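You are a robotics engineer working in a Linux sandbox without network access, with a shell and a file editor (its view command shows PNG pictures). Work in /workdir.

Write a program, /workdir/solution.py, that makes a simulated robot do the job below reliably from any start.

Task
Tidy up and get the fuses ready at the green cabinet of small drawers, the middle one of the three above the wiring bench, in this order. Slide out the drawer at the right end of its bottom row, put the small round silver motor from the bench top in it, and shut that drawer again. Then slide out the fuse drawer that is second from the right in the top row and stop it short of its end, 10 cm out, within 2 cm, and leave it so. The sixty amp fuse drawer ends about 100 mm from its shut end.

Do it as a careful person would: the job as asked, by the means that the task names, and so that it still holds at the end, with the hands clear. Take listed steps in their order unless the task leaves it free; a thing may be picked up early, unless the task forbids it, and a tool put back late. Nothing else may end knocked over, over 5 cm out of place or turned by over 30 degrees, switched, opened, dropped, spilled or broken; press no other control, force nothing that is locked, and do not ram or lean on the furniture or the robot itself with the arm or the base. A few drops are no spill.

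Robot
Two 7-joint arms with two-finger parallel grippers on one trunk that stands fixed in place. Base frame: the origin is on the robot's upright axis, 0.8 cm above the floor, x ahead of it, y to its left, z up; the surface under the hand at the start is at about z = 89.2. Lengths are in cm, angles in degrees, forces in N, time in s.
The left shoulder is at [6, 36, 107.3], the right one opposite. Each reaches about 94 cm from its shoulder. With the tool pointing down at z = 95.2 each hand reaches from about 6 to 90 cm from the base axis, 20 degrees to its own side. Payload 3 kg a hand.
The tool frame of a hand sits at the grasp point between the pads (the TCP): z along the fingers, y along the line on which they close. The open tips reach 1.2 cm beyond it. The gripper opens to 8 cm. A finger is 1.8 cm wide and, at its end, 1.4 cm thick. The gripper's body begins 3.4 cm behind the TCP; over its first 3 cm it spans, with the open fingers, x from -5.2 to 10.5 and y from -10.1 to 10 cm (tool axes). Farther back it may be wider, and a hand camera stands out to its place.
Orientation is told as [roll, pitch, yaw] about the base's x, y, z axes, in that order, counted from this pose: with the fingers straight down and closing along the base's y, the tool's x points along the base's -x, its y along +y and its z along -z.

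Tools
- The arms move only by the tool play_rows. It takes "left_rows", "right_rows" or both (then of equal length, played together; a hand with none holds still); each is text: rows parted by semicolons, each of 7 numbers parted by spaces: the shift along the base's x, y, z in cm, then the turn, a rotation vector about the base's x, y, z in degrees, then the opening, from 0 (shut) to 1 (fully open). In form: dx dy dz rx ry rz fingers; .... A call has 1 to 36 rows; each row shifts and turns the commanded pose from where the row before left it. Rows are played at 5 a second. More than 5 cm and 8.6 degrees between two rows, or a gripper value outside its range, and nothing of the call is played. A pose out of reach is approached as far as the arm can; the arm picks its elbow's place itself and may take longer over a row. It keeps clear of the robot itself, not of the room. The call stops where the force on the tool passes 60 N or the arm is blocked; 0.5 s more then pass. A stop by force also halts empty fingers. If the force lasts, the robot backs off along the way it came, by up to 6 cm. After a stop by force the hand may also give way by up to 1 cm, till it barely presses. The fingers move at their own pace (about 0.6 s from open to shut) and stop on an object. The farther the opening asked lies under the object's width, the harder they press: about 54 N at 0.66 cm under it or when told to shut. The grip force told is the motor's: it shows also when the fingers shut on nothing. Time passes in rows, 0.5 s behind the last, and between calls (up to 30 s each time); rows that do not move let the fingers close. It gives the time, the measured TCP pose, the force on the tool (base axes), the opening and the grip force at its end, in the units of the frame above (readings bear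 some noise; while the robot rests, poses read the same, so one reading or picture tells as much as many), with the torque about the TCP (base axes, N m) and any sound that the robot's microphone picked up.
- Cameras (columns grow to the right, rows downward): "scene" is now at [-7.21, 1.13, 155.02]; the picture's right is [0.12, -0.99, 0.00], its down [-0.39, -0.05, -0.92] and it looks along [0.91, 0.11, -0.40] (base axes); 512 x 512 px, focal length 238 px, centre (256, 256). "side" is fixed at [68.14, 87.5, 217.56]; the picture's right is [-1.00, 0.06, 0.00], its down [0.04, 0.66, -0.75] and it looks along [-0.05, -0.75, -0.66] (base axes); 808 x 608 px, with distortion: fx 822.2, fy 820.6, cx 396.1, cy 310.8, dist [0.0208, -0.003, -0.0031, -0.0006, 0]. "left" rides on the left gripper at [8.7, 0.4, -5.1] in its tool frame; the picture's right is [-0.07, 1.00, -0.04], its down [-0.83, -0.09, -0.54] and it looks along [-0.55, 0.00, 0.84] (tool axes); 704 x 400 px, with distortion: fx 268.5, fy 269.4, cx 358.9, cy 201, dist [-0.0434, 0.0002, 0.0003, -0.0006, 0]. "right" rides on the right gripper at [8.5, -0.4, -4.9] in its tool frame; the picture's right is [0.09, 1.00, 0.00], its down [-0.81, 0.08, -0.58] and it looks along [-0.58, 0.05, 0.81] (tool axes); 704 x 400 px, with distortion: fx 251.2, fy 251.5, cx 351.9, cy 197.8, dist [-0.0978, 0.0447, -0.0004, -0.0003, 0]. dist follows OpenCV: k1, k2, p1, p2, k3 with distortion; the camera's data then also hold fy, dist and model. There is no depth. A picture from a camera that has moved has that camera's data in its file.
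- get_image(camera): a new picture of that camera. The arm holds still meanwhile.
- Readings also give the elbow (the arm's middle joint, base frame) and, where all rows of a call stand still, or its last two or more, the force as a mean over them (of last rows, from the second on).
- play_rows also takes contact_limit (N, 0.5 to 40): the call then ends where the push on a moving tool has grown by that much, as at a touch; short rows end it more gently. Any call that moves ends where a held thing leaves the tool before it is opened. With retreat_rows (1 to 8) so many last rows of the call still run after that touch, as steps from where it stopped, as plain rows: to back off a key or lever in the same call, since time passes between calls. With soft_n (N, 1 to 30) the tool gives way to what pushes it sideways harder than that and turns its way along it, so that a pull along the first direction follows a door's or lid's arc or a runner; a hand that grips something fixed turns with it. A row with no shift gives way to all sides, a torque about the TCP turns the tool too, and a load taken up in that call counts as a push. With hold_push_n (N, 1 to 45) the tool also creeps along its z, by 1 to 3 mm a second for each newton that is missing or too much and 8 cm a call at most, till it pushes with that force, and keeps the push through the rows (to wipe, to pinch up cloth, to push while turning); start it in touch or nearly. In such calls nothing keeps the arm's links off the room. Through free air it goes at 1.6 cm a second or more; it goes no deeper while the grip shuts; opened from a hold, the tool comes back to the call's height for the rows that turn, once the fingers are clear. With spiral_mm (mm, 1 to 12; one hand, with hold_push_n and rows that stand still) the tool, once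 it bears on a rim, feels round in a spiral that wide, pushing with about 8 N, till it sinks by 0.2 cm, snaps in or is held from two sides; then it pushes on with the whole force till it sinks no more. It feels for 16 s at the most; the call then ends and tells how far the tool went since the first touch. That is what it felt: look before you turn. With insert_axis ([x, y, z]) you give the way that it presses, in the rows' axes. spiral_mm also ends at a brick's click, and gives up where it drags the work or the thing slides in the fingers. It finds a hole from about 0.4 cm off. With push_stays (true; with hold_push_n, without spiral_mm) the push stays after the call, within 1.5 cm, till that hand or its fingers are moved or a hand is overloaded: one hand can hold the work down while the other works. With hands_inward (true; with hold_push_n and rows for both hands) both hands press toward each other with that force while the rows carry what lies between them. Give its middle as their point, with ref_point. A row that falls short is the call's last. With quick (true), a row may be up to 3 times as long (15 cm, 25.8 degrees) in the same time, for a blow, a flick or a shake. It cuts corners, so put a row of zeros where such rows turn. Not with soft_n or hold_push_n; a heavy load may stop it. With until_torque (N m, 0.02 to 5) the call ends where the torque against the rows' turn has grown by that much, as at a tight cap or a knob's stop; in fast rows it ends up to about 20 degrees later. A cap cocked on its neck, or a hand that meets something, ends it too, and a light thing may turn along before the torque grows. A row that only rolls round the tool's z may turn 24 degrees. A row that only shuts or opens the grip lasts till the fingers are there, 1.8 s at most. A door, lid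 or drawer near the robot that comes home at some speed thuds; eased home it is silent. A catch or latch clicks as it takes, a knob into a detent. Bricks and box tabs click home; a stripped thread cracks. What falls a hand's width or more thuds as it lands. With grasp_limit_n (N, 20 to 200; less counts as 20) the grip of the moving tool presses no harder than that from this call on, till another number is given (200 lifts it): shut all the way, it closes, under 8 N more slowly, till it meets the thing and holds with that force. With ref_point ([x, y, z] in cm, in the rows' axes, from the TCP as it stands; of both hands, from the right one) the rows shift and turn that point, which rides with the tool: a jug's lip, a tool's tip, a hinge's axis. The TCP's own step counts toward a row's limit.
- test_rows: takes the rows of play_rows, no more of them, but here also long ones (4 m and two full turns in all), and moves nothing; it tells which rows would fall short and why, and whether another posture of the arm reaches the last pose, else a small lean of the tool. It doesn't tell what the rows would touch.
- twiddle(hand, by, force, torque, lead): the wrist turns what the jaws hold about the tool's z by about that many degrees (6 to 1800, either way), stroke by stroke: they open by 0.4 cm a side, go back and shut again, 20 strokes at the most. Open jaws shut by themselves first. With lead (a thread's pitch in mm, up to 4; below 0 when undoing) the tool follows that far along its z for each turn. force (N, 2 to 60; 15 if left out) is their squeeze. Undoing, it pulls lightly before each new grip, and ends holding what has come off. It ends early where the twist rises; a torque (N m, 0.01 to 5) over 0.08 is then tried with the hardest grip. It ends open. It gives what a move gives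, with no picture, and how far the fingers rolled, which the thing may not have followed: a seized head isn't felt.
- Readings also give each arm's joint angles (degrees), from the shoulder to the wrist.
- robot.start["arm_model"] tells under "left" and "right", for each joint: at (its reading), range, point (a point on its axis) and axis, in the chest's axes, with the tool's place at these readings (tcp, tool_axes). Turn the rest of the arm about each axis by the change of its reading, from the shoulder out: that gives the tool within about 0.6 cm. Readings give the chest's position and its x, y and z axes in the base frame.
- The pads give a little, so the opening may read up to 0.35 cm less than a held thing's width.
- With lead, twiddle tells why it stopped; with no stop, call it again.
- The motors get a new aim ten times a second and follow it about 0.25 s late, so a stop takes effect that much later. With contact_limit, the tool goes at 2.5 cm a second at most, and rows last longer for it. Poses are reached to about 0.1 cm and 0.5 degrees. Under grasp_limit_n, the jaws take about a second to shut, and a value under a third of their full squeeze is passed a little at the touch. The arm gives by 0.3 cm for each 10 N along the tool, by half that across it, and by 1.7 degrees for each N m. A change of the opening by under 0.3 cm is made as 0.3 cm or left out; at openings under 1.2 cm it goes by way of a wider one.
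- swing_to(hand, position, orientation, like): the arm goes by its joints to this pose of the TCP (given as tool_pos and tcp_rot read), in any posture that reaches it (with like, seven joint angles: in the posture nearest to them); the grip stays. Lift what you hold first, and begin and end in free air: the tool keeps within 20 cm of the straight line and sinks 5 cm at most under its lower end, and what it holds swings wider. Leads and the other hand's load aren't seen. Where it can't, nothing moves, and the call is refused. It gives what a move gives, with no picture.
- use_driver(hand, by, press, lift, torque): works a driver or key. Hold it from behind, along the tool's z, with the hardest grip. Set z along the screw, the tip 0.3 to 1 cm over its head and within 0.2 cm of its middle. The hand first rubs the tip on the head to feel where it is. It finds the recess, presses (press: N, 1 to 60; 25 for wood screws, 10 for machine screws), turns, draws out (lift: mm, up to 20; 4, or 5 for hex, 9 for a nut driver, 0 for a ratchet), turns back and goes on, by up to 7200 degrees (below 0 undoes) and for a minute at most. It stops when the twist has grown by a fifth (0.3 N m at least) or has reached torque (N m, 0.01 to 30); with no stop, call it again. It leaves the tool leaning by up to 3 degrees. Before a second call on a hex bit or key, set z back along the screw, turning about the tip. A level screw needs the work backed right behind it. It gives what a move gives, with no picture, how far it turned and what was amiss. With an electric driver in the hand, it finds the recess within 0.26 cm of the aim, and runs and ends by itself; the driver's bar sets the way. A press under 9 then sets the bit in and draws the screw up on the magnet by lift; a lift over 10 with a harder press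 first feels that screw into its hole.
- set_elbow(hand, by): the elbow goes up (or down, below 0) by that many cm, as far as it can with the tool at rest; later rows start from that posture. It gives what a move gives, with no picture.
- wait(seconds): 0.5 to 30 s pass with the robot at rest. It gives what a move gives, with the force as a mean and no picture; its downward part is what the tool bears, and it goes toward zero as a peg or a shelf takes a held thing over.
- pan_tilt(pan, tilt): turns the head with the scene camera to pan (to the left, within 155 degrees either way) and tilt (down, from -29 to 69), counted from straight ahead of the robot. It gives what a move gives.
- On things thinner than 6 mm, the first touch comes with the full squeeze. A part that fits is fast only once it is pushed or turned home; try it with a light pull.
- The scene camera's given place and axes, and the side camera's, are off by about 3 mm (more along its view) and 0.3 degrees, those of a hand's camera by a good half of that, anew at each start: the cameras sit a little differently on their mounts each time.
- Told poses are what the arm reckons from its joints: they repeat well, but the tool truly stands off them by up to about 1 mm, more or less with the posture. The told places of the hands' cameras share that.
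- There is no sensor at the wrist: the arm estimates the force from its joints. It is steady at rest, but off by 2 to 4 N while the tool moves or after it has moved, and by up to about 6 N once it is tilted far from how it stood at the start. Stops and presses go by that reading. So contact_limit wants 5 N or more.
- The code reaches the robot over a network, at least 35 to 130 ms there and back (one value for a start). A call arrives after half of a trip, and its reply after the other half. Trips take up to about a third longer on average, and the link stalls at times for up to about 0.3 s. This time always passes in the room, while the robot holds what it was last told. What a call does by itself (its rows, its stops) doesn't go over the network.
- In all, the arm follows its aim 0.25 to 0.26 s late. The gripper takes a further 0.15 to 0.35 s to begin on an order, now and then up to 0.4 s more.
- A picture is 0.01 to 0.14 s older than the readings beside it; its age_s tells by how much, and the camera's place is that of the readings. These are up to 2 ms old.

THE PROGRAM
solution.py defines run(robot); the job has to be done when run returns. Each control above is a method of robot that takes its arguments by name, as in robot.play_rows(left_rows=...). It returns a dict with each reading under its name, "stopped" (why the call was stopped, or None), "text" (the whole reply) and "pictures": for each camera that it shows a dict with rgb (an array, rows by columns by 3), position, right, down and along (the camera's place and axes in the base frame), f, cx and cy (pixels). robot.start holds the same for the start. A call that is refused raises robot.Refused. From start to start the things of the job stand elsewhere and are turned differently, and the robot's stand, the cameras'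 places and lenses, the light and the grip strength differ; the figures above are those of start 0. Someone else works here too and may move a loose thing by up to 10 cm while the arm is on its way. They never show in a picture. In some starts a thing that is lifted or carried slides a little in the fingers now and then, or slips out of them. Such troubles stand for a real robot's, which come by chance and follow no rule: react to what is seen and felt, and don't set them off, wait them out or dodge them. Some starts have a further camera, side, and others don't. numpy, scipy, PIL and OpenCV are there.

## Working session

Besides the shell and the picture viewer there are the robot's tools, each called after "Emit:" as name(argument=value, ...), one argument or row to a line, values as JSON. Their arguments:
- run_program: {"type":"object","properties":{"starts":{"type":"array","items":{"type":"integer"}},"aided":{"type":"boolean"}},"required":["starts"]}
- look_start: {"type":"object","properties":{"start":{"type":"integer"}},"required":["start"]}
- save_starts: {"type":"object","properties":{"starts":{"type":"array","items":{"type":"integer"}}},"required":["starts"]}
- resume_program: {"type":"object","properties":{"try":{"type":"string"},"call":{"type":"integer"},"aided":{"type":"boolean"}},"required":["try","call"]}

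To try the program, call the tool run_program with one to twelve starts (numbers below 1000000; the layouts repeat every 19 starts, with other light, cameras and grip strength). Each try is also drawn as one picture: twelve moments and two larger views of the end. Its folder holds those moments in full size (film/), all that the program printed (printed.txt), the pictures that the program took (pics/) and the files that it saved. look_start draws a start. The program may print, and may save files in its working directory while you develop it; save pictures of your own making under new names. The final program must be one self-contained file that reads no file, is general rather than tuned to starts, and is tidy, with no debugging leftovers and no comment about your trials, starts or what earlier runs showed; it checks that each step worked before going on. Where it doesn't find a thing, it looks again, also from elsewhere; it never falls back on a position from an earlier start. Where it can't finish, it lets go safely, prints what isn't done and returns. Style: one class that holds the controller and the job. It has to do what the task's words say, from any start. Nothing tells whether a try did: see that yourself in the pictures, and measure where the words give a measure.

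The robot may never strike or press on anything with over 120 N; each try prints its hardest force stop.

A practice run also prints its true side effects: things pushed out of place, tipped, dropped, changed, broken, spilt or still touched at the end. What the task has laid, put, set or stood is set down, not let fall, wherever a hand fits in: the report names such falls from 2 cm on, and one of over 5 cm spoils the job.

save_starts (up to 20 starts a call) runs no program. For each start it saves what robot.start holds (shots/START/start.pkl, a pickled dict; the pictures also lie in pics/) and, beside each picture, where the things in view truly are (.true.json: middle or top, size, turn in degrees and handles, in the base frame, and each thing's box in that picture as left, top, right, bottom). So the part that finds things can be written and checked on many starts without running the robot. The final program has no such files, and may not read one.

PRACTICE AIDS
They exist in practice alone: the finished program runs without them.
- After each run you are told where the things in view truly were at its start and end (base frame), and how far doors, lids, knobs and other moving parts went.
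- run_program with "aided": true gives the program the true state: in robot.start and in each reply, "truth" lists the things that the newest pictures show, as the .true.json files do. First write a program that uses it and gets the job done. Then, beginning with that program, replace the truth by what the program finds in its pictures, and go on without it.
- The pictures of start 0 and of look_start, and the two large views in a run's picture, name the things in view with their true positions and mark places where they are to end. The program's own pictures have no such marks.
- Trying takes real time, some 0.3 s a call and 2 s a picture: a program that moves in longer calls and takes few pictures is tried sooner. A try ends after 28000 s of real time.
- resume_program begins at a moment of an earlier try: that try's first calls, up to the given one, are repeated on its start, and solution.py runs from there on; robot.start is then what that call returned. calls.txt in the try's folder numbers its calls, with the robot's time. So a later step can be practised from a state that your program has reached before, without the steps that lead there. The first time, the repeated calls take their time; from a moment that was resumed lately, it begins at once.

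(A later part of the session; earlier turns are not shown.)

Emit:
run_program(
  starts=[2004,2005,2006,2007,2008,2009,2010,2011,2012,2013],
)

```text
start 2004: the program ran to its end; ended at 189 s after 121 calls; force stops 0; side effects: none; picture: runs/016_start2004/film.png
truly, at the start (base frame, cm): small motor drawer middle [88.8, 4.7, 130.9], slid to 0.0 (shut 0.0, open 13.3); small motor middle [63.8, 11.9, 92.0], turned -84.0 degrees; sixty amp fuse drawer middle [89.8, 14.2, 149.5], slid to 0.0 (shut 0.0, open 13.3); tap washer drawer middle [84.7, -35.5, 130.9], slid to 0.0 (shut 0.0, open 13.3); thread tape drawer middle [83.8, -45.0, 130.9], slid to -0.0 (shut 0.0, open 13.3); plastic end cap drawer middle [84.7, -35.5, 137.1], slid to 0.0 (shut 0.0, open 13.3); iron elbow drawer middle [83.8, -45.0, 137.1], slid to 0.0 (shut 0.0, open 13.3); iron end cap drawer middle [85.7, -26.1, 130.9], slid to 0.0 (shut 0.0, open 13.3); brass coupling drawer middle [84.7, -35.5, 143.3], slid to 0.0 (shut 0.0, open 13.3); brass end cap drawer middle [83.8, -45.0, 143.3], slid to 0.0 (shut 0.0, open 13.3); plastic coupling drawer middle [85.7, -26.1, 137.1], slid to 0.0 (shut 0.0, open 13.3); flare nut drawer middle [82.8, -54.5, 130.9], slid to 0.0 (shut 0.0, open 13.3); iron tee drawer middle [82.8, -54.5, 137.1], slid to -0.0 (shut 0.0, open 13.3); brass tee drawer middle [85.7, -26.1, 143.3], slid to 0.0 (shut 0.0, open 13.3); copper tee drawer middle [84.7, -35.5, 149.5], slid to -0.0 (shut 0.0, open 13.3); copper coupling drawer middle [83.8, -45.0, 149.5], slid to 0.0 (shut 0.0, open 13.3)
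truly, at the end (base frame, cm): small motor drawer middle [88.8, 4.7, 130.9], slid to -0.0 (shut 0.0, open 13.3); small motor middle [86.2, 5.2, 130.8], turned -94.0 degrees; sixty amp fuse drawer middle [79.9, 15.2, 149.5], slid to 9.9 (shut 0.0, open 13.3); yellow wire nut drawer middle [88.8, 4.7, 149.5], slid to 0.0 (shut 0.0, open 13.3); capacitor drawer middle [89.8, 14.2, 143.3], slid to 0.0 (shut 0.0, open 13.3); relay drawer middle [88.8, 4.7, 143.3], slid to 0.0 (shut 0.0, open 13.3); relay middle [90.0, 4.4, 142.9], turned 51.0 degrees; ferrite ring drawer middle [89.8, 14.2, 137.1], slid to 0.0 (shut 0.0, open 13.3); forty amp fuse drawer middle [90.7, 23.6, 149.5], slid to 0.0 (shut 0.0, open 13.3); dial knob drawer middle [88.8, 4.7, 137.1], slid to 0.0 (shut 0.0, open 13.3); grey wire nut drawer middle [90.7, 23.6, 143.3], slid to 0.0 (shut 0.0, open 13.3); red charger clamp middle [42.6, -56.9, 92.1], turned -96.0 degrees; dial knob middle [90.1, 6.7, 136.4], turned 28.0 degrees; ferrite ring middle [90.9, 12.8, 136.0], turned -157.0 degrees; wire spool middle [92.2, 18.5, 158.5], turned -76.0 degrees; grommet drawer middle [90.7, 23.6, 137.1], slid to 0.0 (shut 0.0, open 13.3)
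truly, parts that move: small motor drawer slides from 0 (shut) to 133 (open) mm: 0 at the start, 0 to 130 on the way, -0 at the end; sixty amp fuse drawer slides from 0 (shut) to 133 (open) mm: 0 at the start, 0 to 99 on the way, 99 at the end; tap washer drawer slides from 0 (shut) to 133 (open) mm: 0 at the start, 0 to 0 on the way, 0 at the end; thread tape drawer slides from 0 (shut) to 133 (open) mm: -0 at the start, -0 to -0 on the way, -0 at the end; plastic end cap drawer slides from 0 (shut) to 133 (open) mm: 0 at the start, 0 to 0 on the way, 0 at the end; iron elbow drawer slides from 0 (shut) to 133 (open) mm: 0 at the start, 0 to 0 on the way, 0 at the end; iron end cap drawer slides from 0 (shut) to 133 (open) mm: 0 at the start, 0 to 0 on the way, 0 at the end; brass coupling drawer slides from 0 (shut) to 133 (open) mm: 0 at the start, 0 to 0 on the way, 0 at the end
The motor is put away, and the fuse drawer stands 10.0 cm out.

start 2005: the program ran to its end; ended at 216 s after 130 calls; force stops 0; side effects: none; picture: runs/016_start2005/film.png
truly, at the start (base frame, cm): small motor drawer middle [85.5, -6.1, 130.5], slid to 2.54 (shut 0.0, open 13.3); small motor middle [63.6, -0.5, 91.7], turned -82.0 degrees; sixty amp fuse drawer middle [88.7, 3.2, 149.1], slid to 0.0 (shut 0.0, open 13.3); iron end cap drawer middle [86.1, -37.1, 130.5], slid to 0.0 (shut 0.0, open 13.3); plastic coupling drawer middle [86.1, -37.1, 136.7], slid to 0.0 (shut 0.0, open 13.3); brass tee drawer middle [86.1, -37.1, 142.9], slid to 0.0 (shut 0.0, open 13.3); copper lug drawer middle [90.4, 31.7, 130.5], slid to 0.0 (shut 0.0, open 13.3); terminal strip drawer middle [90.4, 31.7, 136.7], slid to 0.0 (shut 0.0, open 13.3); copper elbow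 drawer middle [86.1, -37.1, 149.1], slid to 0.0 (shut 0.0, open 13.3); heat sink drawer middle [89.8, 22.2, 130.5], slid to 0.0 (shut 0.0, open 13.3); red wire nut drawer middle [90.4, 31.7, 142.9], slid to 0.0 (shut 0.0, open 13.3); cable gland drawer middle [89.8, 22.2, 136.7], slid to 0.0 (shut 0.0, open 13.3); blue wire nut drawer middle [89.8, 22.2, 142.9], slid to 0.0 (shut 0.0, open 13.3); coil winder crank middle [42.9, -15.5, 102.1], turned to 0.0 degrees (shut 0.0, open 360.0); twenty amp fuse drawer middle [90.4, 31.7, 149.1], slid to 0.0 (shut 0.0, open 13.3); bench power supply voltage dial middle [69.9, 25.9, 95.6], turned to 0.0 degrees (shut 0.0, open 180.0)
truly, at the end (base frame, cm): small motor drawer middle [88.1, -6.3, 130.5], slid to -0.0 (shut 0.0, open 13.3); small motor middle [84.9, -6.0, 130.5], turned -81.0 degrees; sixty amp fuse drawer middle [79.4, 3.8, 149.1], slid to 9.24 (shut 0.0, open 13.3); yellow wire nut drawer middle [88.1, -6.3, 149.1], slid to 0.0 (shut 0.0, open 13.3); capacitor drawer middle [88.7, 3.2, 142.9], slid to 0.0 (shut 0.0, open 13.3); relay drawer middle [88.1, -6.3, 142.9], slid to 0.0 (shut 0.0, open 13.3); wire spool middle [88.7, -5.0, 156.6], turned -25.0 degrees; relay middle [89.3, -6.6, 142.6], turned 53.0 degrees; ferrite ring drawer middle [88.7, 3.2, 136.7], slid to 0.0 (shut 0.0, open 13.3); forty amp fuse drawer middle [89.2, 12.7, 149.1], slid to 0.0 (shut 0.0, open 13.3); dial knob drawer middle [88.1, -6.3, 136.7], slid to 0.0 (shut 0.0, open 13.3); water jug middle [29.4, -48.9, 97.6], turned -154.0 degrees; grey wire nut drawer middle [89.2, 12.7, 142.9], slid to 0.0 (shut 0.0, open 13.3); dial knob middle [89.3, -4.3, 136.1], turned 30.0 degrees; wire spool middle [91.0, 7.6, 156.6], turned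 -72.0 degrees; grommet drawer middle [89.2, 12.7, 136.7], slid to 0.0 (shut 0.0, open 13.3)
truly, parts that move: small motor drawer slides from 0 (shut) to 133 (open) mm: 25.4 at the start, -0 to 128.4 on the way, -0 at the end; sixty amp fuse drawer slides from 0 (shut) to 133 (open) mm: 0 at the start, 0 to 92.4 on the way, 92.4 at the end; iron end cap drawer slides from 0 (shut) to 133 (open) mm: 0 at the start, 0 to 0 on the way, 0 at the end; plastic coupling drawer slides from 0 (shut) to 133 (open) mm: 0 at the start, 0 to 0 on the way, 0 at the end; brass tee drawer slides from 0 (shut) to 133 (open) mm: 0 at the start, 0 to 0 on the way, 0 at the end; copper lug drawer slides from 0 (shut) to 133 (open) mm: 0 at the start, 0 to 0 on the way, 0 at the end; terminal strip drawer slides from 0 (shut) to 133 (open) mm: 0 at the start, 0 to 0 on the way, 0 at the end; copper elbow drawer slides from 0 (shut) to 133 (open) mm: 0 at the start, 0 to 0 on the way, 0 at the end
The motor is put away, and the fuse drawer stands 10.0 cm out.

start 2006: the program ran to its end; ended at 212 s after 130 calls; force stops 0; side effects: none; picture: runs/016_start2006/film.png
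truly, at the start (base frame, cm): small motor drawer middle [86.8, -1.8, 131.2], slid to 2.52 (shut 0.0, open 13.3); small motor middle [62.4, 2.7, 92.2], turned -85.0 degrees; sixty amp fuse drawer middle [89.2, 7.8, 149.8], slid to 0.0 (shut 0.0, open 13.3); copper lug drawer middle [88.6, 36.4, 131.2], slid to 0.0 (shut 0.0, open 13.3); terminal strip drawer middle [88.6, 36.4, 137.4], slid to 0.0 (shut 0.0, open 13.3); heat sink drawer middle [88.8, 26.8, 131.2], slid to 0.0 (shut 0.0, open 13.3); iron end cap drawer middle [90.0, -32.6, 131.2], slid to 0.0 (shut 0.0, open 13.3); tap washer drawer middle [90.2, -42.2, 131.2], slid to 0.0 (shut 0.0, open 13.3); cable gland drawer middle [88.8, 26.8, 137.4], slid to 0.0 (shut 0.0, open 13.3); plastic coupling drawer middle [90.0, -32.6, 137.4], slid to 0.0 (shut 0.0, open 13.3); red wire nut drawer middle [88.6, 36.4, 143.6], slid to 0.0 (shut 0.0, open 13.3); plastic end cap drawer middle [90.2, -42.2, 137.4], slid to 0.0 (shut 0.0, open 13.3); blue wire nut drawer middle [88.8, 26.8, 143.6], slid to 0.0 (shut 0.0, open 13.3); brass tee drawer middle [90.0, -32.6, 143.6], slid to 0.0 (shut 0.0, open 13.3); coil winder reset button middle [41.8, -14.6, 106.5], slid to -0.0 (shut 0.0, open 0.4); brass coupling drawer middle [90.2, -42.2, 143.6], slid to 0.0 (shut 0.0, open 13.3)
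truly, at the end (base frame, cm): small motor drawer middle [89.3, -1.7, 131.2], slid to 0.0 (shut 0.0, open 13.3); small motor middle [86.5, -1.8, 131.0], turned -84.0 degrees; small motor drawer compartment top [90.6, -1.7, 129.6], turned -89.0 degrees; sixty amp fuse drawer middle [79.8, 7.6, 149.8], slid to 9.39 (shut 0.0, open 13.3); capacitor middle [85.6, 8.4, 143.7], turned 115.0 degrees; water jug middle [34.1, -49.0, 98.3], turned -149.0 degrees; wire spool middle [88.5, 0.7, 157.1], turned -31.0 degrees; yellow wire nut drawer middle [89.3, -1.7, 149.8], slid to 0.0 (shut 0.0, open 13.3); capacitor drawer middle [89.2, 7.8, 143.6], slid to 0.0 (shut 0.0, open 13.3); relay drawer middle [89.3, -1.7, 143.6], slid to 0.0 (shut 0.0, open 13.3); relay middle [90.6, -1.9, 143.3], turned 58.0 degrees; ferrite ring drawer middle [89.2, 7.8, 137.4], slid to 0.0 (shut 0.0, open 13.3); forty amp fuse drawer middle [89.0, 17.3, 149.8], slid to 0.0 (shut 0.0, open 13.3); dial knob drawer middle [89.3, -1.7, 137.4], slid to 0.0 (shut 0.0, open 13.3); dial knob middle [89.7, 0.8, 136.7], turned 37.0 degrees; grey wire nut drawer middle [89.0, 17.3, 143.6], slid to 0.0 (shut 0.0, open 13.3)
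truly, parts that move: small motor drawer slides from 0 (shut) to 133 (open) mm: 25.2 at the start, -0 to 129.3 on the way, 0 at the end; sixty amp fuse drawer slides from 0 (shut) to 133 (open) mm: 0 at the start, 0 to 93.9 on the way, 93.9 at the end; copper lug drawer slides from 0 (shut) to 133 (open) mm: 0 at the start, 0 to 0 on the way, 0 at the end; terminal strip drawer slides from 0 (shut) to 133 (open) mm: 0 at the start, 0 to 0 on the way, 0 at the end; heat sink drawer slides from 0 (shut) to 133 (open) mm: 0 at the start, 0 to 0 on the way, 0 at the end; iron end cap drawer slides from 0 (shut) to 133 (open) mm: 0 at the start, 0 to 0 on the way, 0 at the end; tap washer drawer slides from 0 (shut) to 133 (open) mm: 0 at the start, 0 to 0 on the way, 0 at the end; cable gland drawer slides from 0 (shut) to 133 (open) mm: 0 at the start, 0 to 0 on the way, 0 at the end
The motor is put away, and the fuse drawer stands 9.9 cm out.

start 2007: the program ran to its end; ended at 265 s after 164 calls; force stops 0; side effects: none; picture: runs/016_start2007/film.png
truly, at the start (base frame, cm): small motor drawer middle [79.2, 2.3, 130.4], slid to 2.57 (shut 0.0, open 13.3); small motor middle [55.8, 4.6, 91.4], turned -88.0 degrees; sixty amp fuse drawer middle [81.4, 11.9, 149.0], slid to 0.0 (shut 0.0, open 13.3); terminal strip middle [76.5, 40.1, 135.7], turned -98.0 degrees; heat sink middle [77.0, 31.0, 129.6], turned 94.0 degrees; copper lug drawer middle [80.4, 40.4, 130.4], slid to 0.0 (shut 0.0, open 13.3); heat sink drawer middle [80.7, 30.9, 130.4], slid to 0.0 (shut 0.0, open 13.3); terminal strip drawer middle [80.4, 40.4, 136.6], slid to 0.0 (shut 0.0, open 13.3); cable gland drawer middle [80.7, 30.9, 136.6], slid to 0.0 (shut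 0.0, open 13.3); tap washer drawer middle [83.3, -38.0, 130.4], slid to 0.0 (shut 0.0, open 13.3); red wire nut drawer middle [80.4, 40.4, 142.8], slid to 0.0 (shut 0.0, open 13.3); iron end cap drawer middle [82.9, -28.5, 130.4], slid to 0.0 (shut 0.0, open 13.3); plastic end cap drawer middle [83.3, -38.0, 136.6], slid to 0.0 (shut 0.0, open 13.3); blue wire nut drawer middle [80.7, 30.9, 142.8], slid to 0.0 (shut 0.0, open 13.3); plastic coupling drawer middle [82.9, -28.5, 136.6], slid to 0.0 (shut 0.0, open 13.3); toggle switch drawer middle [81.1, 21.4, 130.4], slid to 0.0 (shut 0.0, open 13.3)
truly, at the end (base frame, cm): small motor drawer middle [81.8, 2.4, 130.4], slid to 0.0 (shut 0.0, open 13.3); small motor middle [77.6, 2.4, 130.2], turned 2.0 degrees; small motor drawer compartment top [83.0, 2.4, 128.8], turned -88.0 degrees; sixty amp fuse drawer middle [71.4, 11.5, 149.0], slid to 10.04 (shut 0.0, open 13.3); relay middle [78.1, 0.8, 142.5], turned 96.0 degrees; yellow wire nut drawer middle [81.8, 2.4, 149.0], slid to 0.0 (shut 0.0, open 13.3); capacitor drawer middle [81.4, 11.9, 142.8], slid to 0.0 (shut 0.0, open 13.3); relay drawer middle [81.8, 2.4, 142.8], slid to -0.0 (shut 0.0, open 13.3); relay middle [83.0, 2.2, 142.5], turned 59.0 degrees; ferrite ring drawer middle [81.4, 11.9, 136.6], slid to 0.0 (shut 0.0, open 13.3); forty amp fuse drawer middle [81.1, 21.4, 149.0], slid to 0.0 (shut 0.0, open 13.3); dial knob drawer middle [81.8, 2.4, 136.6], slid to 0.0 (shut 0.0, open 13.3); grey wire nut drawer middle [81.1, 21.4, 142.8], slid to 0.0 (shut 0.0, open 13.3); water jug middle [28.6, -45.8, 97.5], turned -148.0 degrees; wire spool middle [83.3, 16.5, 156.4], turned -66.0 degrees; dial knob middle [82.8, 4.5, 135.9], turned 35.0 degrees
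truly, parts that move: small motor drawer slides from 0 (shut) to 133 (open) mm: 25.7 at the start, -0 to 128.3 on the way, 0 at the end; sixty amp fuse drawer slides from 0 (shut) to 133 (open) mm: 0 at the start, 0 to 100.4 on the way, 100.4 at the end; copper lug drawer slides from 0 (shut) to 133 (open) mm: 0 at the start, 0 to 0 on the way, 0 at the end; heat sink drawer slides from 0 (shut) to 133 (open) mm: 0 at the start, 0 to 0 on the way, 0 at the end; terminal strip drawer slides from 0 (shut) to 133 (open) mm: 0 at the start, 0 to 0 on the way, 0 at the end; cable gland drawer slides from 0 (shut) to 133 (open) mm: 0 at the start, 0 to 0 on the way, 0 at the end; tap washer drawer slides from 0 (shut) to 133 (open) mm: 0 at the start, 0 to 0 on the way, 0 at the end; red wire nut drawer slides from 0 (shut) to 133 (open) mm: 0 at the start, 0 to 0 on the way, 0 at the end
The motor is put away, and the fuse drawer stands 10.2 cm out.

start 2008: the program ran to its end; ended at 176 s after 109 calls; force stops 0; side effects: none; picture: runs/016_start2008/film.png
truly, at the start (base frame, cm): small motor drawer middle [86.9, -4.5, 130.7], slid to 2.56 (shut 0.0, open 13.3); small motor middle [64.4, 1.5, 91.9], turned -102.0 degrees; small motor drawer compartment top [88.1, -4.6, 129.1], turned -96.0 degrees; sixty amp fuse drawer middle [90.4, 4.7, 149.3], slid to 0.0 (shut 0.0, open 13.3); iron end cap drawer middle [86.5, -35.5, 130.7], slid to 0.0 (shut 0.0, open 13.3); tap washer drawer middle [85.6, -45.0, 130.7], slid to 0.0 (shut 0.0, open 13.3); plastic coupling drawer middle [86.5, -35.5, 136.9], slid to 0.0 (shut 0.0, open 13.3); plastic end cap drawer middle [85.6, -45.0, 136.9], slid to 0.0 (shut 0.0, open 13.3); brass tee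 drawer middle [86.5, -35.5, 143.1], slid to 0.0 (shut 0.0, open 13.3); brass coupling drawer middle [85.6, -45.0, 143.1], slid to 0.0 (shut 0.0, open 13.3); thread tape drawer middle [84.6, -54.5, 130.7], slid to 0.0 (shut 0.0, open 13.3); iron elbow drawer middle [84.6, -54.5, 136.9], slid to 0.0 (shut 0.0, open 13.3); copper elbow drawer middle [86.5, -35.5, 149.3], slid to 0.0 (shut 0.0, open 13.3); copper tee drawer middle [85.6, -45.0, 149.3], slid to -0.0 (shut 0.0, open 13.3); brass end cap drawer middle [84.6, -54.5, 143.1], slid to 0.0 (shut 0.0, open 13.3); copper lug drawer middle [93.1, 33.1, 130.7], slid to 0.0 (shut 0.0, open 13.3)
truly, at the end (base frame, cm): small motor drawer middle [76.6, -3.5, 130.7], slid to 12.93 (shut 0.0, open 13.3); small motor middle [82.4, 8.9, 91.6], turned -61.0 degrees; small motor drawer compartment top [77.8, -3.6, 129.1], turned -96.0 degrees; sixty amp fuse drawer middle [90.4, 4.7, 149.3], slid to 0.0 (shut 0.0, open 13.3); coil winder reset button middle [40.7, -12.1, 106.0], slid to -0.0 (shut 0.0, open 0.4); coil winder crank middle [44.0, -12.4, 102.2], turned to 0.0 degrees (shut 0.0, open 360.0); test fan rotor middle [41.3, 15.0, 98.3], turned to 0.0 degrees (shut 0.0, open 360.0); test fan middle [44.4, 14.7, 95.1], turned -96.0 degrees; magnet wire spool middle [59.2, -13.8, 93.9], turned -96.0 degrees; heat-shrink sleeve middle [41.7, 70.5, 95.3], slid to 0.0 (shut 0.0, open 8.6); supply connector middle [38.1, 34.0, 92.0], turned -93.0 degrees; wire splice middle [41.3, 66.3, 93.4], turned -96.0 degrees; small motor middle [78.4, -3.3, 130.7], turned 11.0 degrees; heat gun switch middle [71.7, 60.3, 96.8], turned to -0.0 degrees (shut 0.0, open 50.0); supply connector lead middle [58.3, 24.5, 90.7]; carburetor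 jet middle [47.6, -36.8, 92.3], turned -96.0 degrees
truly, parts that move: small motor drawer slides from 0 (shut) to 133 (open) mm: 25.6 at the start, 25.3 to 129.3 on the way, 129.3 at the end; sixty amp fuse drawer slides from 0 (shut) to 133 (open) mm: 0 at the start, 0 to 0 on the way, 0 at the end; iron end cap drawer slides from 0 (shut) to 133 (open) mm: 0 at the start, 0 to 0 on the way, 0 at the end; tap washer drawer slides from 0 (shut) to 133 (open) mm: 0 at the start, 0 to 0 on the way, 0 at the end; plastic coupling drawer slides from 0 (shut) to 133 (open) mm: 0 at the start, 0 to 0 on the way, 0 at the end; plastic end cap drawer slides from 0 (shut) to 133 (open) mm: 0 at the start, 0 to 0 on the way, 0 at the end; brass tee drawer slides from 0 (shut) to 133 (open) mm: 0 at the start, 0 to 0 on the way, 0 at the end; brass coupling drawer slides from 0 (shut) to 133 (open) mm: 0 at the start, 0 to 0 on the way, 0 at the end
Stopped: the motor is out of reach. Not done: put the motor in it, shut the motor drawer, slide out the fuse drawer.

start 2009: the program ran to its end; ended at 257 s after 153 calls; force stops 0; side effects: none; picture: runs/016_start2009/film.png
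truly, at the start (base frame, cm): small motor drawer middle [86.5, -8.7, 130.1], slid to 2.57 (shut 0.0, open 13.3); small motor middle [65.4, -7.6, 91.2], turned -75.0 degrees; sixty amp fuse drawer middle [89.3, 0.7, 148.7], slid to 0.0 (shut 0.0, open 13.3); iron end cap drawer middle [88.1, -39.7, 130.1], slid to 0.0 (shut 0.0, open 13.3); plastic coupling drawer middle [88.1, -39.7, 136.3], slid to 0.0 (shut 0.0, open 13.3); brass tee drawer middle [88.1, -39.7, 142.5], slid to 0.0 (shut 0.0, open 13.3); tap washer drawer middle [87.9, -49.2, 130.1], slid to 0.0 (shut 0.0, open 13.3); copper lug drawer middle [90.1, 29.2, 130.1], slid to 0.0 (shut 0.0, open 13.3); plastic end cap drawer middle [87.9, -49.2, 136.3], slid to 0.0 (shut 0.0, open 13.3); terminal strip drawer middle [90.1, 29.2, 136.3], slid to 0.0 (shut 0.0, open 13.3); coil winder reset button middle [40.9, -19.4, 105.4], slid to -0.0 (shut 0.0, open 0.4); brass coupling drawer middle [87.9, -49.2, 142.5], slid to 0.0 (shut 0.0, open 13.3); red wire nut drawer middle [90.1, 29.2, 142.5], slid to 0.0 (shut 0.0, open 13.3); coil winder crank middle [44.2, -19.5, 101.6], turned to 0.0 degrees (shut 0.0, open 360.0); copper elbow drawer middle [88.1, -39.7, 148.7], slid to 0.0 (shut 0.0, open 13.3); heat sink drawer middle [89.9, 19.7, 130.1], slid to 0.0 (shut 0.0, open 13.3)
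truly, at the end (base frame, cm): small motor drawer middle [89.0, -8.8, 130.1], slid to -0.0 (shut 0.0, open 13.3); small motor middle [86.3, -8.9, 129.9], turned -2.0 degrees; small motor drawer compartment top [90.3, -8.9, 128.5], turned -92.0 degrees; sixty amp fuse drawer middle [78.9, 1.0, 148.7], slid to 10.37 (shut 0.0, open 13.3); sixty amp fuse middle [75.0, -1.2, 147.5], turned -55.0 degrees; forty amp fuse middle [86.0, 10.7, 147.5], turned 40.0 degrees; yellow wire nut drawer middle [89.0, -8.8, 148.7], slid to 0.0 (shut 0.0, open 13.3); capacitor drawer middle [89.3, 0.7, 142.5], slid to 0.0 (shut 0.0, open 13.3); water jug middle [34.8, -55.9, 97.2], turned -152.0 degrees; relay drawer middle [89.0, -8.8, 142.5], slid to 0.0 (shut 0.0, open 13.3); wire spool middle [89.7, -8.0, 156.1], turned 37.0 degrees; relay middle [90.3, -9.1, 142.2], turned 55.0 degrees; ferrite ring drawer middle [89.3, 0.7, 136.3], slid to 0.0 (shut 0.0, open 13.3); dial knob drawer middle [89.0, -8.8, 136.3], slid to 0.0 (shut 0.0, open 13.3); forty amp fuse drawer middle [89.6, 10.2, 148.7], slid to 0.0 (shut 0.0, open 13.3); grey wire nut drawer middle [89.6, 10.2, 142.5], slid to 0.0 (shut 0.0, open 13.3)
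truly, parts that move: small motor drawer slides from 0 (shut) to 133 (open) mm: 25.7 at the start, -0 to 132.6 on the way, -0 at the end; sixty amp fuse drawer slides from 0 (shut) to 133 (open) mm: 0 at the start, 0 to 103.7 on the way, 103.7 at the end; iron end cap drawer slides from 0 (shut) to 133 (open) mm: 0 at the start, 0 to 0 on the way, 0 at the end; plastic coupling drawer slides from 0 (shut) to 133 (open) mm: 0 at the start, 0 to 0 on the way, 0 at the end; brass tee drawer slides from 0 (shut) to 133 (open) mm: 0 at the start, 0 to 0 on the way, 0 at the end; tap washer drawer slides from 0 (shut) to 133 (open) mm: 0 at the start, 0 to 0 on the way, 0 at the end; copper lug drawer slides from 0 (shut) to 133 (open) mm: 0 at the start, 0 to 0 on the way, 0 at the end; plastic end cap drawer slides from 0 (shut) to 133 (open) mm: 0 at the start, 0 to 0 on the way, 0 at the end
The motor is put away, and the fuse drawer stands 10.1 cm out.

start 2010: the program ran to its end; ended at 214 s after 130 calls; force stops 0; side effects: none; picture: runs/016_start2010/film.png
truly, at the start (base frame, cm): small motor drawer middle [86.0, -8.2, 129.4], slid to 2.61 (shut 0.0, open 13.3); small motor middle [63.5, -2.2, 90.6], turned -108.0 degrees; sixty amp fuse drawer middle [89.5, 1.0, 148.0], slid to 0.0 (shut 0.0, open 13.3); iron end cap drawer middle [85.5, -39.2, 129.4], slid to 0.0 (shut 0.0, open 13.3); plastic coupling drawer middle [85.5, -39.2, 135.6], slid to 0.0 (shut 0.0, open 13.3); plastic end cap drawer middle [84.5, -48.7, 135.6], slid to 0.0 (shut 0.0, open 13.3); brass tee drawer middle [85.5, -39.2, 141.8], slid to 0.0 (shut 0.0, open 13.3); brass coupling drawer middle [84.5, -48.7, 141.8], slid to 0.0 (shut 0.0, open 13.3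); copper elbow drawer middle [85.5, -39.2, 148.0], slid to 0.0 (shut 0.0, open 13.3); copper tee drawer middle [84.5, -48.7, 148.0], slid to 0.0 (shut 0.0, open 13.3); copper lug drawer middle [92.4, 29.4, 129.4], slid to 0.0 (shut 0.0, open 13.3); terminal strip drawer middle [92.4, 29.4, 135.6], slid to 0.0 (shut 0.0, open 13.3); coil winder reset button middle [39.8, -15.6, 104.8], slid to -0.0 (shut 0.0, open 0.4); red wire nut drawer middle [92.4, 29.4, 141.8], slid to 0.0 (shut 0.0, open 13.3); heat sink drawer middle [91.4, 19.9, 129.4], slid to 0.0 (shut 0.0, open 13.3); cable gland drawer middle [91.4, 19.9, 135.6], slid to 0.0 (shut 0.0, open 13.3)
truly, at the end (base frame, cm): small motor drawer middle [88.6, -8.5, 129.4], slid to -0.0 (shut 0.0, open 13.3); small motor middle [85.6, -8.1, 129.4], turned -129.0 degrees; sixty amp fuse drawer middle [80.1, 1.9, 148.0], slid to 9.45 (shut 0.0, open 13.3); yellow wire nut drawer middle [88.6, -8.5, 148.0], slid to 0.0 (shut 0.0, open 13.3); capacitor drawer middle [89.5, 1.0, 141.8], slid to 0.0 (shut 0.0, open 13.3); relay drawer middle [88.6, -8.5, 141.8], slid to 0.0 (shut 0.0, open 13.3); relay middle [89.8, -8.8, 141.5], turned 51.0 degrees; ferrite ring drawer middle [89.5, 1.0, 135.6], slid to 0.0 (shut 0.0, open 13.3); forty amp fuse drawer middle [90.5, 10.5, 148.0], slid to 0.0 (shut 0.0, open 13.3); dial knob drawer middle [88.6, -8.5, 135.6], slid to 0.0 (shut 0.0, open 13.3); grey wire nut drawer middle [90.5, 10.5, 141.8], slid to 0.0 (shut 0.0, open 13.3); water jug middle [29.5, -49.0, 96.5], turned -156.0 degrees; dial knob middle [89.9, -6.5, 135.0], turned 28.0 degrees; wire spool middle [92.0, 5.3, 155.5], turned -74.0 degrees; ferrite ring middle [90.6, -0.3, 134.6], turned -157.0 degrees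; grommet drawer middle [90.5, 10.5, 135.6], slid to 0.0 (shut 0.0, open 13.3)
truly, parts that move: small motor drawer slides from 0 (shut) to 133 (open) mm: 26.1 at the start, -0 to 130 on the way, -0 at the end; sixty amp fuse drawer slides from 0 (shut) to 133 (open) mm: 0 at the start, 0 to 94.5 on the way, 94.5 at the end; iron end cap drawer slides from 0 (shut) to 133 (open) mm: 0 at the start, 0 to 0 on the way, 0 at the end; plastic coupling drawer slides from 0 (shut) to 133 (open) mm: 0 at the start, 0 to 0 on the way, 0 at the end; plastic end cap drawer slides from 0 (shut) to 133 (open) mm: 0 at the start, 0 to 0 on the way, 0 at the end; brass tee drawer slides from 0 (shut) to 133 (open) mm: 0 at the start, 0 to 0 on the way, 0 at the end; brass coupling drawer slides from 0 (shut) to 133 (open) mm: 0 at the start, 0 to 0 on the way, 0 at the end; copper elbow drawer slides from 0 (shut) to 133 (open) mm: 0 at the start, 0 to 0 on the way, 0 at the end
The motor is put away, and the fuse drawer stands 10.2 cm out.

start 2011: the program ran to its end; ended at 190 s after 121 calls; force stops 0; side effects: none; picture: runs/016_start2011/film.png
truly, at the start (base frame, cm): small motor drawer middle [87.6, 4.3, 129.6], slid to 2.54 (shut 0.0, open 13.3); small motor middle [69.7, 7.6, 90.8], turned -101.0 degrees; sixty amp fuse drawer middle [89.3, 14.0, 148.2], slid to 0.0 (shut 0.0, open 13.3); cable gland middle [83.6, 32.1, 135.8], turned 167.0 degrees; copper lug drawer middle [86.9, 42.4, 129.6], slid to 0.0 (shut 0.0, open 13.3); heat sink drawer middle [87.7, 32.9, 129.6], slid to 0.0 (shut 0.0, open 13.3); terminal strip drawer middle [86.9, 42.4, 135.8], slid to 0.0 (shut 0.0, open 13.3); cable gland drawer middle [87.7,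 32.9, 135.8], slid to -0.0 (shut 0.0, open 13.3); red wire nut drawer middle [86.9, 42.4, 142.0], slid to 0.0 (shut 0.0, open 13.3); red wire nut middle [87.5, 41.0, 141.6], turned 73.0 degrees; blue wire nut drawer middle [87.7, 32.9, 142.0], slid to 0.0 (shut 0.0, open 13.3); toggle switch drawer middle [88.5, 23.5, 129.6], slid to 0.0 (shut 0.0, open 13.3); grommet drawer middle [88.5, 23.5, 135.8], slid to 0.0 (shut 0.0, open 13.3); twenty amp fuse drawer middle [86.9, 42.4, 148.2], slid to 0.0 (shut 0.0, open 13.3); thirty amp fuse drawer middle [87.7, 32.9, 148.2], slid to 0.0 (shut 0.0, open 13.3); grey wire nut drawer middle [88.5, 23.5, 142.0], slid to 0.0 (shut 0.0, open 13.3)
truly, at the end (base frame, cm): small motor drawer middle [90.1, 4.5, 129.6], slid to -0.0 (shut 0.0, open 13.3); small motor middle [86.9, 4.5, 129.6], turned -101.0 degrees; sixty amp fuse drawer middle [79.3, 13.1, 148.2], slid to 10.01 (shut 0.0, open 13.3); relay middle [86.6, 5.3, 141.7], turned 143.0 degrees; capacitor middle [86.5, 15.6, 142.3], turned 173.0 degrees; water jug middle [43.3, -45.8, 96.7], turned -145.0 degrees; yellow wire nut drawer middle [90.1, 4.5, 148.2], slid to 0.0 (shut 0.0, open 13.3); capacitor drawer middle [89.3, 14.0, 142.0], slid to 0.0 (shut 0.0, open 13.3); relay drawer middle [90.1, 4.5, 142.0], slid to 0.0 (shut 0.0, open 13.3); wire spool middle [90.3, 7.7, 155.6], turned -17.0 degrees; relay middle [91.3, 4.4, 141.7], turned 61.0 degrees; ferrite ring drawer middle [89.3, 14.0, 135.8], slid to 0.0 (shut 0.0, open 13.3); dial knob drawer middle [90.1, 4.5, 135.8], slid to 0.0 (shut 0.0, open 13.3); forty amp fuse drawer middle [88.5, 23.5, 148.2], slid to 0.0 (shut 0.0, open 13.3); grey wire nut drawer middle [88.5, 23.5, 142.0], slid to 0.0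 (shut 0.0, open 13.3); dial knob middle [91.0, 6.7, 135.2], turned 38.0 degrees
truly, parts that move: small motor drawer slides from 0 (shut) to 133 (open) mm: 25.4 at the start, -0 to 132.6 on the way, -0 at the end; sixty amp fuse drawer slides from 0 (shut) to 133 (open) mm: 0 at the start, 0 to 100.1 on the way, 100.1 at the end; copper lug drawer slides from 0 (shut) to 133 (open) mm: 0 at the start, 0 to 0 on the way, 0 at the end; heat sink drawer slides from 0 (shut) to 133 (open) mm: 0 at the start, 0 to 0 on the way, 0 at the end; terminal strip drawer slides from 0 (shut) to 133 (open) mm: 0 at the start, 0 to 0 on the way, 0 at the end; cable gland drawer slides from 0 (shut) to 133 (open) mm: -0 at the start, -0 to -0 on the way, -0 at the end; red wire nut drawer slides from 0 (shut) to 133 (open) mm: 0 at the start, 0 to 0 on the way, 0 at the end; blue wire nut drawer slides from 0 (shut) to 133 (open) mm: 0 at the start, 0 to 0 on the way, 0 at the end
The motor is put away, and the fuse drawer stands 10.2 cm out.

start 2012: the program ran to its end; ended at 206 s after 130 calls; force stops 0; side effects: none; picture: runs/016_start2012/film.png
truly, at the start (base frame, cm): small motor drawer middle [81.1, -7.9, 130.2], slid to 2.62 (shut 0.0, open 13.3); small motor middle [58.2, -3.5, 91.3], turned -75.0 degrees; sixty amp fuse drawer middle [84.3, 1.5, 148.8], slid to 0.0 (shut 0.0, open 13.3); iron end cap drawer middle [82.0, -38.9, 130.2], slid to 0.0 (shut 0.0, open 13.3); plastic coupling drawer middle [82.0, -38.9, 136.4], slid to 0.0 (shut 0.0, open 13.3); tap washer drawer middle [81.4, -48.4, 130.2], slid to 0.0 (shut 0.0, open 13.3); brass tee drawer middle [82.0, -38.9, 142.6], slid to 0.0 (shut 0.0, open 13.3); plastic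 end cap drawer middle [81.4, -48.4, 136.4], slid to 0.0 (shut 0.0, open 13.3); copper lug drawer middle [85.9, 30.0, 130.2], slid to 0.0 (shut 0.0, open 13.3); brass coupling drawer middle [81.4, -48.4, 142.6], slid to 0.0 (shut 0.0, open 13.3); terminal strip drawer middle [85.9, 30.0, 136.4], slid to 0.0 (shut 0.0, open 13.3); copper elbow drawer middle [82.0, -38.9, 148.8], slid to 0.0 (shut 0.0, open 13.3); red wire nut drawer middle [85.9, 30.0, 142.6], slid to 0.0 (shut 0.0, open 13.3); red wire nut middle [86.3, 28.5, 142.1], turned 64.0 degrees; heat sink drawer middle [85.4, 20.5, 130.2], slid to 0.0 (shut 0.0, open 13.3); thread tape drawer middle [80.9, -57.9, 130.2], slid to -0.0 (shut 0.0, open 13.3)
truly, at the end (base frame, cm): small motor drawer middle [83.7, -8.0, 130.2], slid to -0.0 (shut 0.0, open 13.3); small motor middle [81.0, -7.9, 130.1], turned -104.0 degrees; sixty amp fuse drawer middle [74.3, 2.0, 148.8], slid to 10.0 (shut 0.0, open 13.3); capacitor middle [82.0, -1.2, 142.7], turned 99.0 degrees; yellow wire nut drawer middle [83.7, -8.0, 148.8], slid to 0.0 (shut 0.0, open 13.3); wire spool middle [83.5, -4.9, 156.2], turned 5.0 degrees; capacitor drawer middle [84.3, 1.5, 142.6], slid to -0.0 (shut 0.0, open 13.3); relay drawer middle [83.7, -8.0, 142.6], slid to 0.0 (shut 0.0, open 13.3); relay middle [85.0, -8.3, 142.2], turned 53.0 degrees; ferrite ring drawer middle [84.3, 1.5, 136.4], slid to 0.0 (shut 0.0, open 13.3); dial knob drawer middle [83.7, -8.0, 136.4], slid to 0.0 (shut 0.0, open 13.3); forty amp fuse drawer middle [84.8, 11.0, 148.8], slid to 0.0 (shut 0.0, open 13.3); grey wire nut drawer middle [84.8, 11.0, 142.6], slid to -0.0 (shut 0.0, open 13.3); ultrasonic bath start button middle [59.2, -51.2, 93.7], slid to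 -0.0 (shut 0.0, open 0.4); dial knob middle [85.0, -6.0, 135.7], turned 30.0 degrees; wire spool middle [86.6, 5.9, 156.2], turned -71.0 degrees
truly, parts that move: small motor drawer slides from 0 (shut) to 133 (open) mm: 26.2 at the start, -0 to 130.1 on the way, -0 at the end; sixty amp fuse drawer slides from 0 (shut) to 133 (open) mm: 0 at the start, 0 to 100 on the way, 100 at the end; iron end cap drawer slides from 0 (shut) to 133 (open) mm: 0 at the start, 0 to 0 on the way, 0 at the end; plastic coupling drawer slides from 0 (shut) to 133 (open) mm: 0 at the start, 0 to 0 on the way, 0 at the end; tap washer drawer slides from 0 (shut) to 133 (open) mm: 0 at the start, 0 to 0 on the way, 0 at the end; brass tee drawer slides from 0 (shut) to 133 (open) mm: 0 at the start, 0 to 0 on the way, 0 at the end; plastic end cap drawer slides from 0 (shut) to 133 (open) mm: 0 at the start, 0 to 0 on the way, 0 at the end; copper lug drawer slides from 0 (shut) to 133 (open) mm: 0 at the start, 0 to 0 on the way, 0 at the end
The motor is put away, and the fuse drawer stands 9.8 cm out.

start 2013: the program ran to its end; ended at 196 s after 121 calls; force stops 0; side effects: none; picture: runs/016_start2013/film.png
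truly, at the start (base frame, cm): small motor drawer middle [84.9, -14.1, 129.8], slid to 2.52 (shut 0.0, open 13.3); small motor middle [62.8, -7.1, 90.8], turned -113.0 degrees; sixty amp fuse drawer middle [88.3, -4.9, 148.4], slid to 0.0 (shut 0.0, open 13.3); iron end cap drawer middle [84.3, -45.2, 129.8], slid to 0.0 (shut 0.0, open 13.3); plastic coupling drawer middle [84.3, -45.2, 136.0], slid to 0.0 (shut 0.0, open 13.3); brass tee drawer middle [84.3, -45.2, 142.2], slid to 0.0 (shut 0.0, open 13.3); tap washer drawer middle [83.4, -54.6, 129.8], slid to 0.0 (shut 0.0, open 13.3); plastic end cap drawer middle [83.4, -54.6, 136.0], slid to 0.0 (shut 0.0, open 13.3); copper elbow drawer middle [84.3, -45.2, 148.4], slid to 0.0 (shut 0.0, open 13.3); brass coupling drawer middle [83.4, -54.6, 142.2], slid to 0.0 (shut 0.0, open 13.3); coil winder reset button middle [38.7, -21.6, 105.1], slid to -0.0 (shut 0.0, open 0.4); coil winder crank middle [41.9, -21.9, 101.3], turned to 0.0 degrees (shut 0.0, open 360.0); copper lug drawer middle [91.1, 23.5, 129.8], slid to 0.0 (shut 0.0, open 13.3); terminal strip drawer middle [91.1, 23.5, 136.0], slid to 0.0 (shut 0.0, open 13.3); copper tee drawer middle [83.4, -54.6, 148.4], slid to -0.0 (shut 0.0, open 13.3); dial knob drawer middle [87.4, -14.4, 136.0], slid to 0.0 (shut 0.0, open 13.3)
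truly, at the end (base frame, cm): small motor drawer middle [87.4, -14.4, 129.8], slid to 0.0 (shut 0.0, open 13.3); small motor middle [84.6, -14.1, 129.6], turned -112.0 degrees; small motor drawer compartment top [88.6, -14.5, 128.2], turned -96.0 degrees; sixty amp fuse drawer middle [78.4, -3.9, 148.4], slid to 9.92 (shut 0.0, open 13.3); capacitor middle [85.6, -3.3, 142.4], turned 96.0 degrees; yellow wire nut drawer middle [87.4, -14.4, 148.4], slid to 0.0 (shut 0.0, open 13.3); wire spool middle [87.2, -12.0, 155.8], turned 11.0 degrees; capacitor drawer middle [88.3, -4.9, 142.2], slid to 0.0 (shut 0.0, open 13.3); relay drawer middle [87.4, -14.4, 142.2], slid to 0.0 (shut 0.0, open 13.3); relay middle [88.6, -14.7, 141.9], turned 51.0 degrees; ferrite ring drawer middle [88.3, -4.9, 136.0], slid to 0.0 (shut 0.0, open 13.3); dial knob drawer middle [87.4, -14.4, 136.0], slid to 0.0 (shut 0.0, open 13.3); forty amp fuse drawer middle [89.3, 4.6, 148.4], slid to 0.0 (shut 0.0, open 13.3); grey wire nut drawer middle [89.3, 4.6, 142.2], slid to -0.0 (shut 0.0, open 13.3); heat-shrink sleeve middle [39.8, 61.0, 94.4], slid to 0.0 (shut 0.0, open 8.6); dial knob middle [88.7, -12.4, 135.4], turned 28.0 degrees
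truly, parts that move: small motor drawer slides from 0 (shut) to 133 (open) mm: 25.2 at the start, -0 to 130.6 on the way, 0 at the end; sixty amp fuse drawer slides from 0 (shut) to 133 (open) mm: 0 at the start, 0 to 99.2 on the way, 99.2 at the end; iron end cap drawer slides from 0 (shut) to 133 (open) mm: 0 at the start, 0 to 0 on the way, 0 at the end; plastic coupling drawer slides from 0 (shut) to 133 (open) mm: 0 at the start, 0 to 0 on the way, 0 at the end; brass tee drawer slides from 0 (shut) to 133 (open) mm: 0 at the start, 0 to 0 on the way, 0 at the end; tap washer drawer slides from 0 (shut) to 133 (open) mm: 0 at the start, 0 to 0 on the way, 0 at the end; plastic end cap drawer slides from 0 (shut) to 133 (open) mm: 0 at the start, 0 to 0 on the way, 0 at the end; copper elbow drawer slides from 0 (shut) to 133 (open) mm: 0 at the start, 0 to 0 on the way, 0 at the end
The motor is put away, and the fuse drawer stands 10.0 cm out.
```

```bash
cd /workdir && md5sum solution.py bak/final_1.py && ls runs | tail -15 && ls runs/016_start2008 runs/016_start2008/pics runs/016_start2008/film && cat runs/016_start2008/printed.txt && cut -c1-200 runs/016_start2008/calls.txt
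```

```text
58ec900263990cf35f037483f5d8240f  solution.py
58ec900263990cf35f037483f5d8240f  bak/final_1.py
014_start18
014_start9
015_start12
015_start14
015_start4
016_start2004
016_start2005
016_start2006
016_start2007
016_start2008
016_start2009
016_start2010
016_start2011
016_start2012
016_start2013
runs/016_start2008:
calls.txt
film
film.png
pics
printed.txt
solution.py

runs/016_start2008/film:
00_0s.png
01_6s.png
02_27s.png
03_39s.png
04_51s.png
05_70s.png
06_82s.png
07_103s.png
08_116s.png
09_133s.png
10_159s.png
11_176s.png

runs/016_start2008/pics:
000_left.json
000_left.png
000_right.json
000_right.png
000_scene.json
000_scene.png
000_side.json
000_side.png
006_scene.json
006_scene.png
015_right.json
015_right.png
019_right.json
019_right.png
022_right.json
022_right.png
026_right.json
026_right.png
039_right.json
039_right.png
042_right.json
042_right.png
047_right.json
047_right.png
057_right.json
057_right.png
061_right.json
061_right.png
064_right.json
064_right.png
068_right.json
068_right.png
075_right.json
075_right.png
097_right.json
097_right.png
107_right.json
107_right.png
110_right.json
110_right.png
114_right.json
114_right.png
117_right.json
117_right.png
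121_right.json
121_right.png
124_right.json
124_right.png
127_right.json
127_right.png
131_right.json
131_right.png
Stopped: the motor is out of reach. Not done: put the motor in it, shut the motor drawer, slide out the fuse drawer.
1 2.4 s play_rows
2 4.0 s play_rows
3 5.2 s pan_tilt
4 6.3 s wait
5 6.5 s get_image
6 9.1 s play_rows
7 13.7 s play_rows
8 17.7 s play_rows
9 21.6 s play_rows
10 22.6 s play_rows
11 23.8 s wait
12 23.9 s get_image
13 26.1 s play_rows
14 27.3 s wait
15 27.4 s get_image
16 30.1 s play_rows
17 31.2 s wait
18 31.4 s get_image
19 32.6 s play_rows
20 33.8 s wait
21 33.9 s get_image
22 36.5 s play_rows
23 39.1 s play_rows
24 40.4 s play_rows
25 43.4 s play_rows
26 46.2 s play_rows
27 47.9 s play_rows
28 49.2 s play_rows
29 50.4 s play_rows
30 51.5 s wait
31 51.6 s get_image
32 52.9 s play_rows
33 54.0 s wait
34 54.2 s get_image
35 56.1 s play_rows
36 57.5 s play_rows
37 58.7 s wait
38 58.8 s get_image
39 60.3 s play_rows
40 61.1 s play_rows
41 62.9 s play_rows
42 66.8 s play_rows
43 70.1 s play_rows
44 73.1 s play_rows
45 74.2 s wait
46 74.4 s get_image
47 76.7 s play_rows
48 77.8 s wait
49 78.0 s get_image
50 79.2 s play_rows
51 80.3 s wait
52 80.5 s get_image
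53 82.2 s play_rows
54 83.3 s wait
55 83.4 s get_image
56 88.6 s play_rows
57 95.2 s play_rows
58 97.7 s play_rows
59 98.8 s wait
60 99.0 s get_image
61 102.9 s play_rows
62 104.3 s play_rows
63 105.6 s play_rows
64 106.6 s play_rows
65 109.3 s play_rows
66 110.5 s play_rows
67 112.4 s play_rows
68 113.7 s play_rows
69 114.7 s play_rows
70 115.6 s play_rows
71 116.4 s play_rows
72 118.3 s play_rows
73 121.6 s play_rows
74 125.4 s play_rows
75 127.2 s play_rows
76 128.5 s play_rows
77 129.6 s wait
78 129.8 s get_image
79 131.4 s play_rows
80 133.0 s play_rows
81 134.8 s play_rows
82 138.8 s play_rows
83 142.0 s play_rows
84 144.4 s play_rows
85 145.5 s wait
86 145.7 s get_image
87 148.1 s play_rows
88 149.3 s wait
89 149.4 s get_image
90 150.7 s play_rows
91 151.8 s wait
92 151.9 s get_image
93 154.0 s play_rows
94 155.2 s wait
95 155.3 s get_image
96 159.3 s play_rows
97 160.4 s wait
98 160.6 s get_image
99 163.1 s play_rows
100 164.2 s wait
101 164.4 s get_image
102 165.7 s play_rows
103 166.8 s wait
104 166.9 s get_image
105 168.8 s play_rows
106 169.9 s wait
107 170.1 s get_image
108 173.6 s play_rows
109 176.2 s play_rows
```

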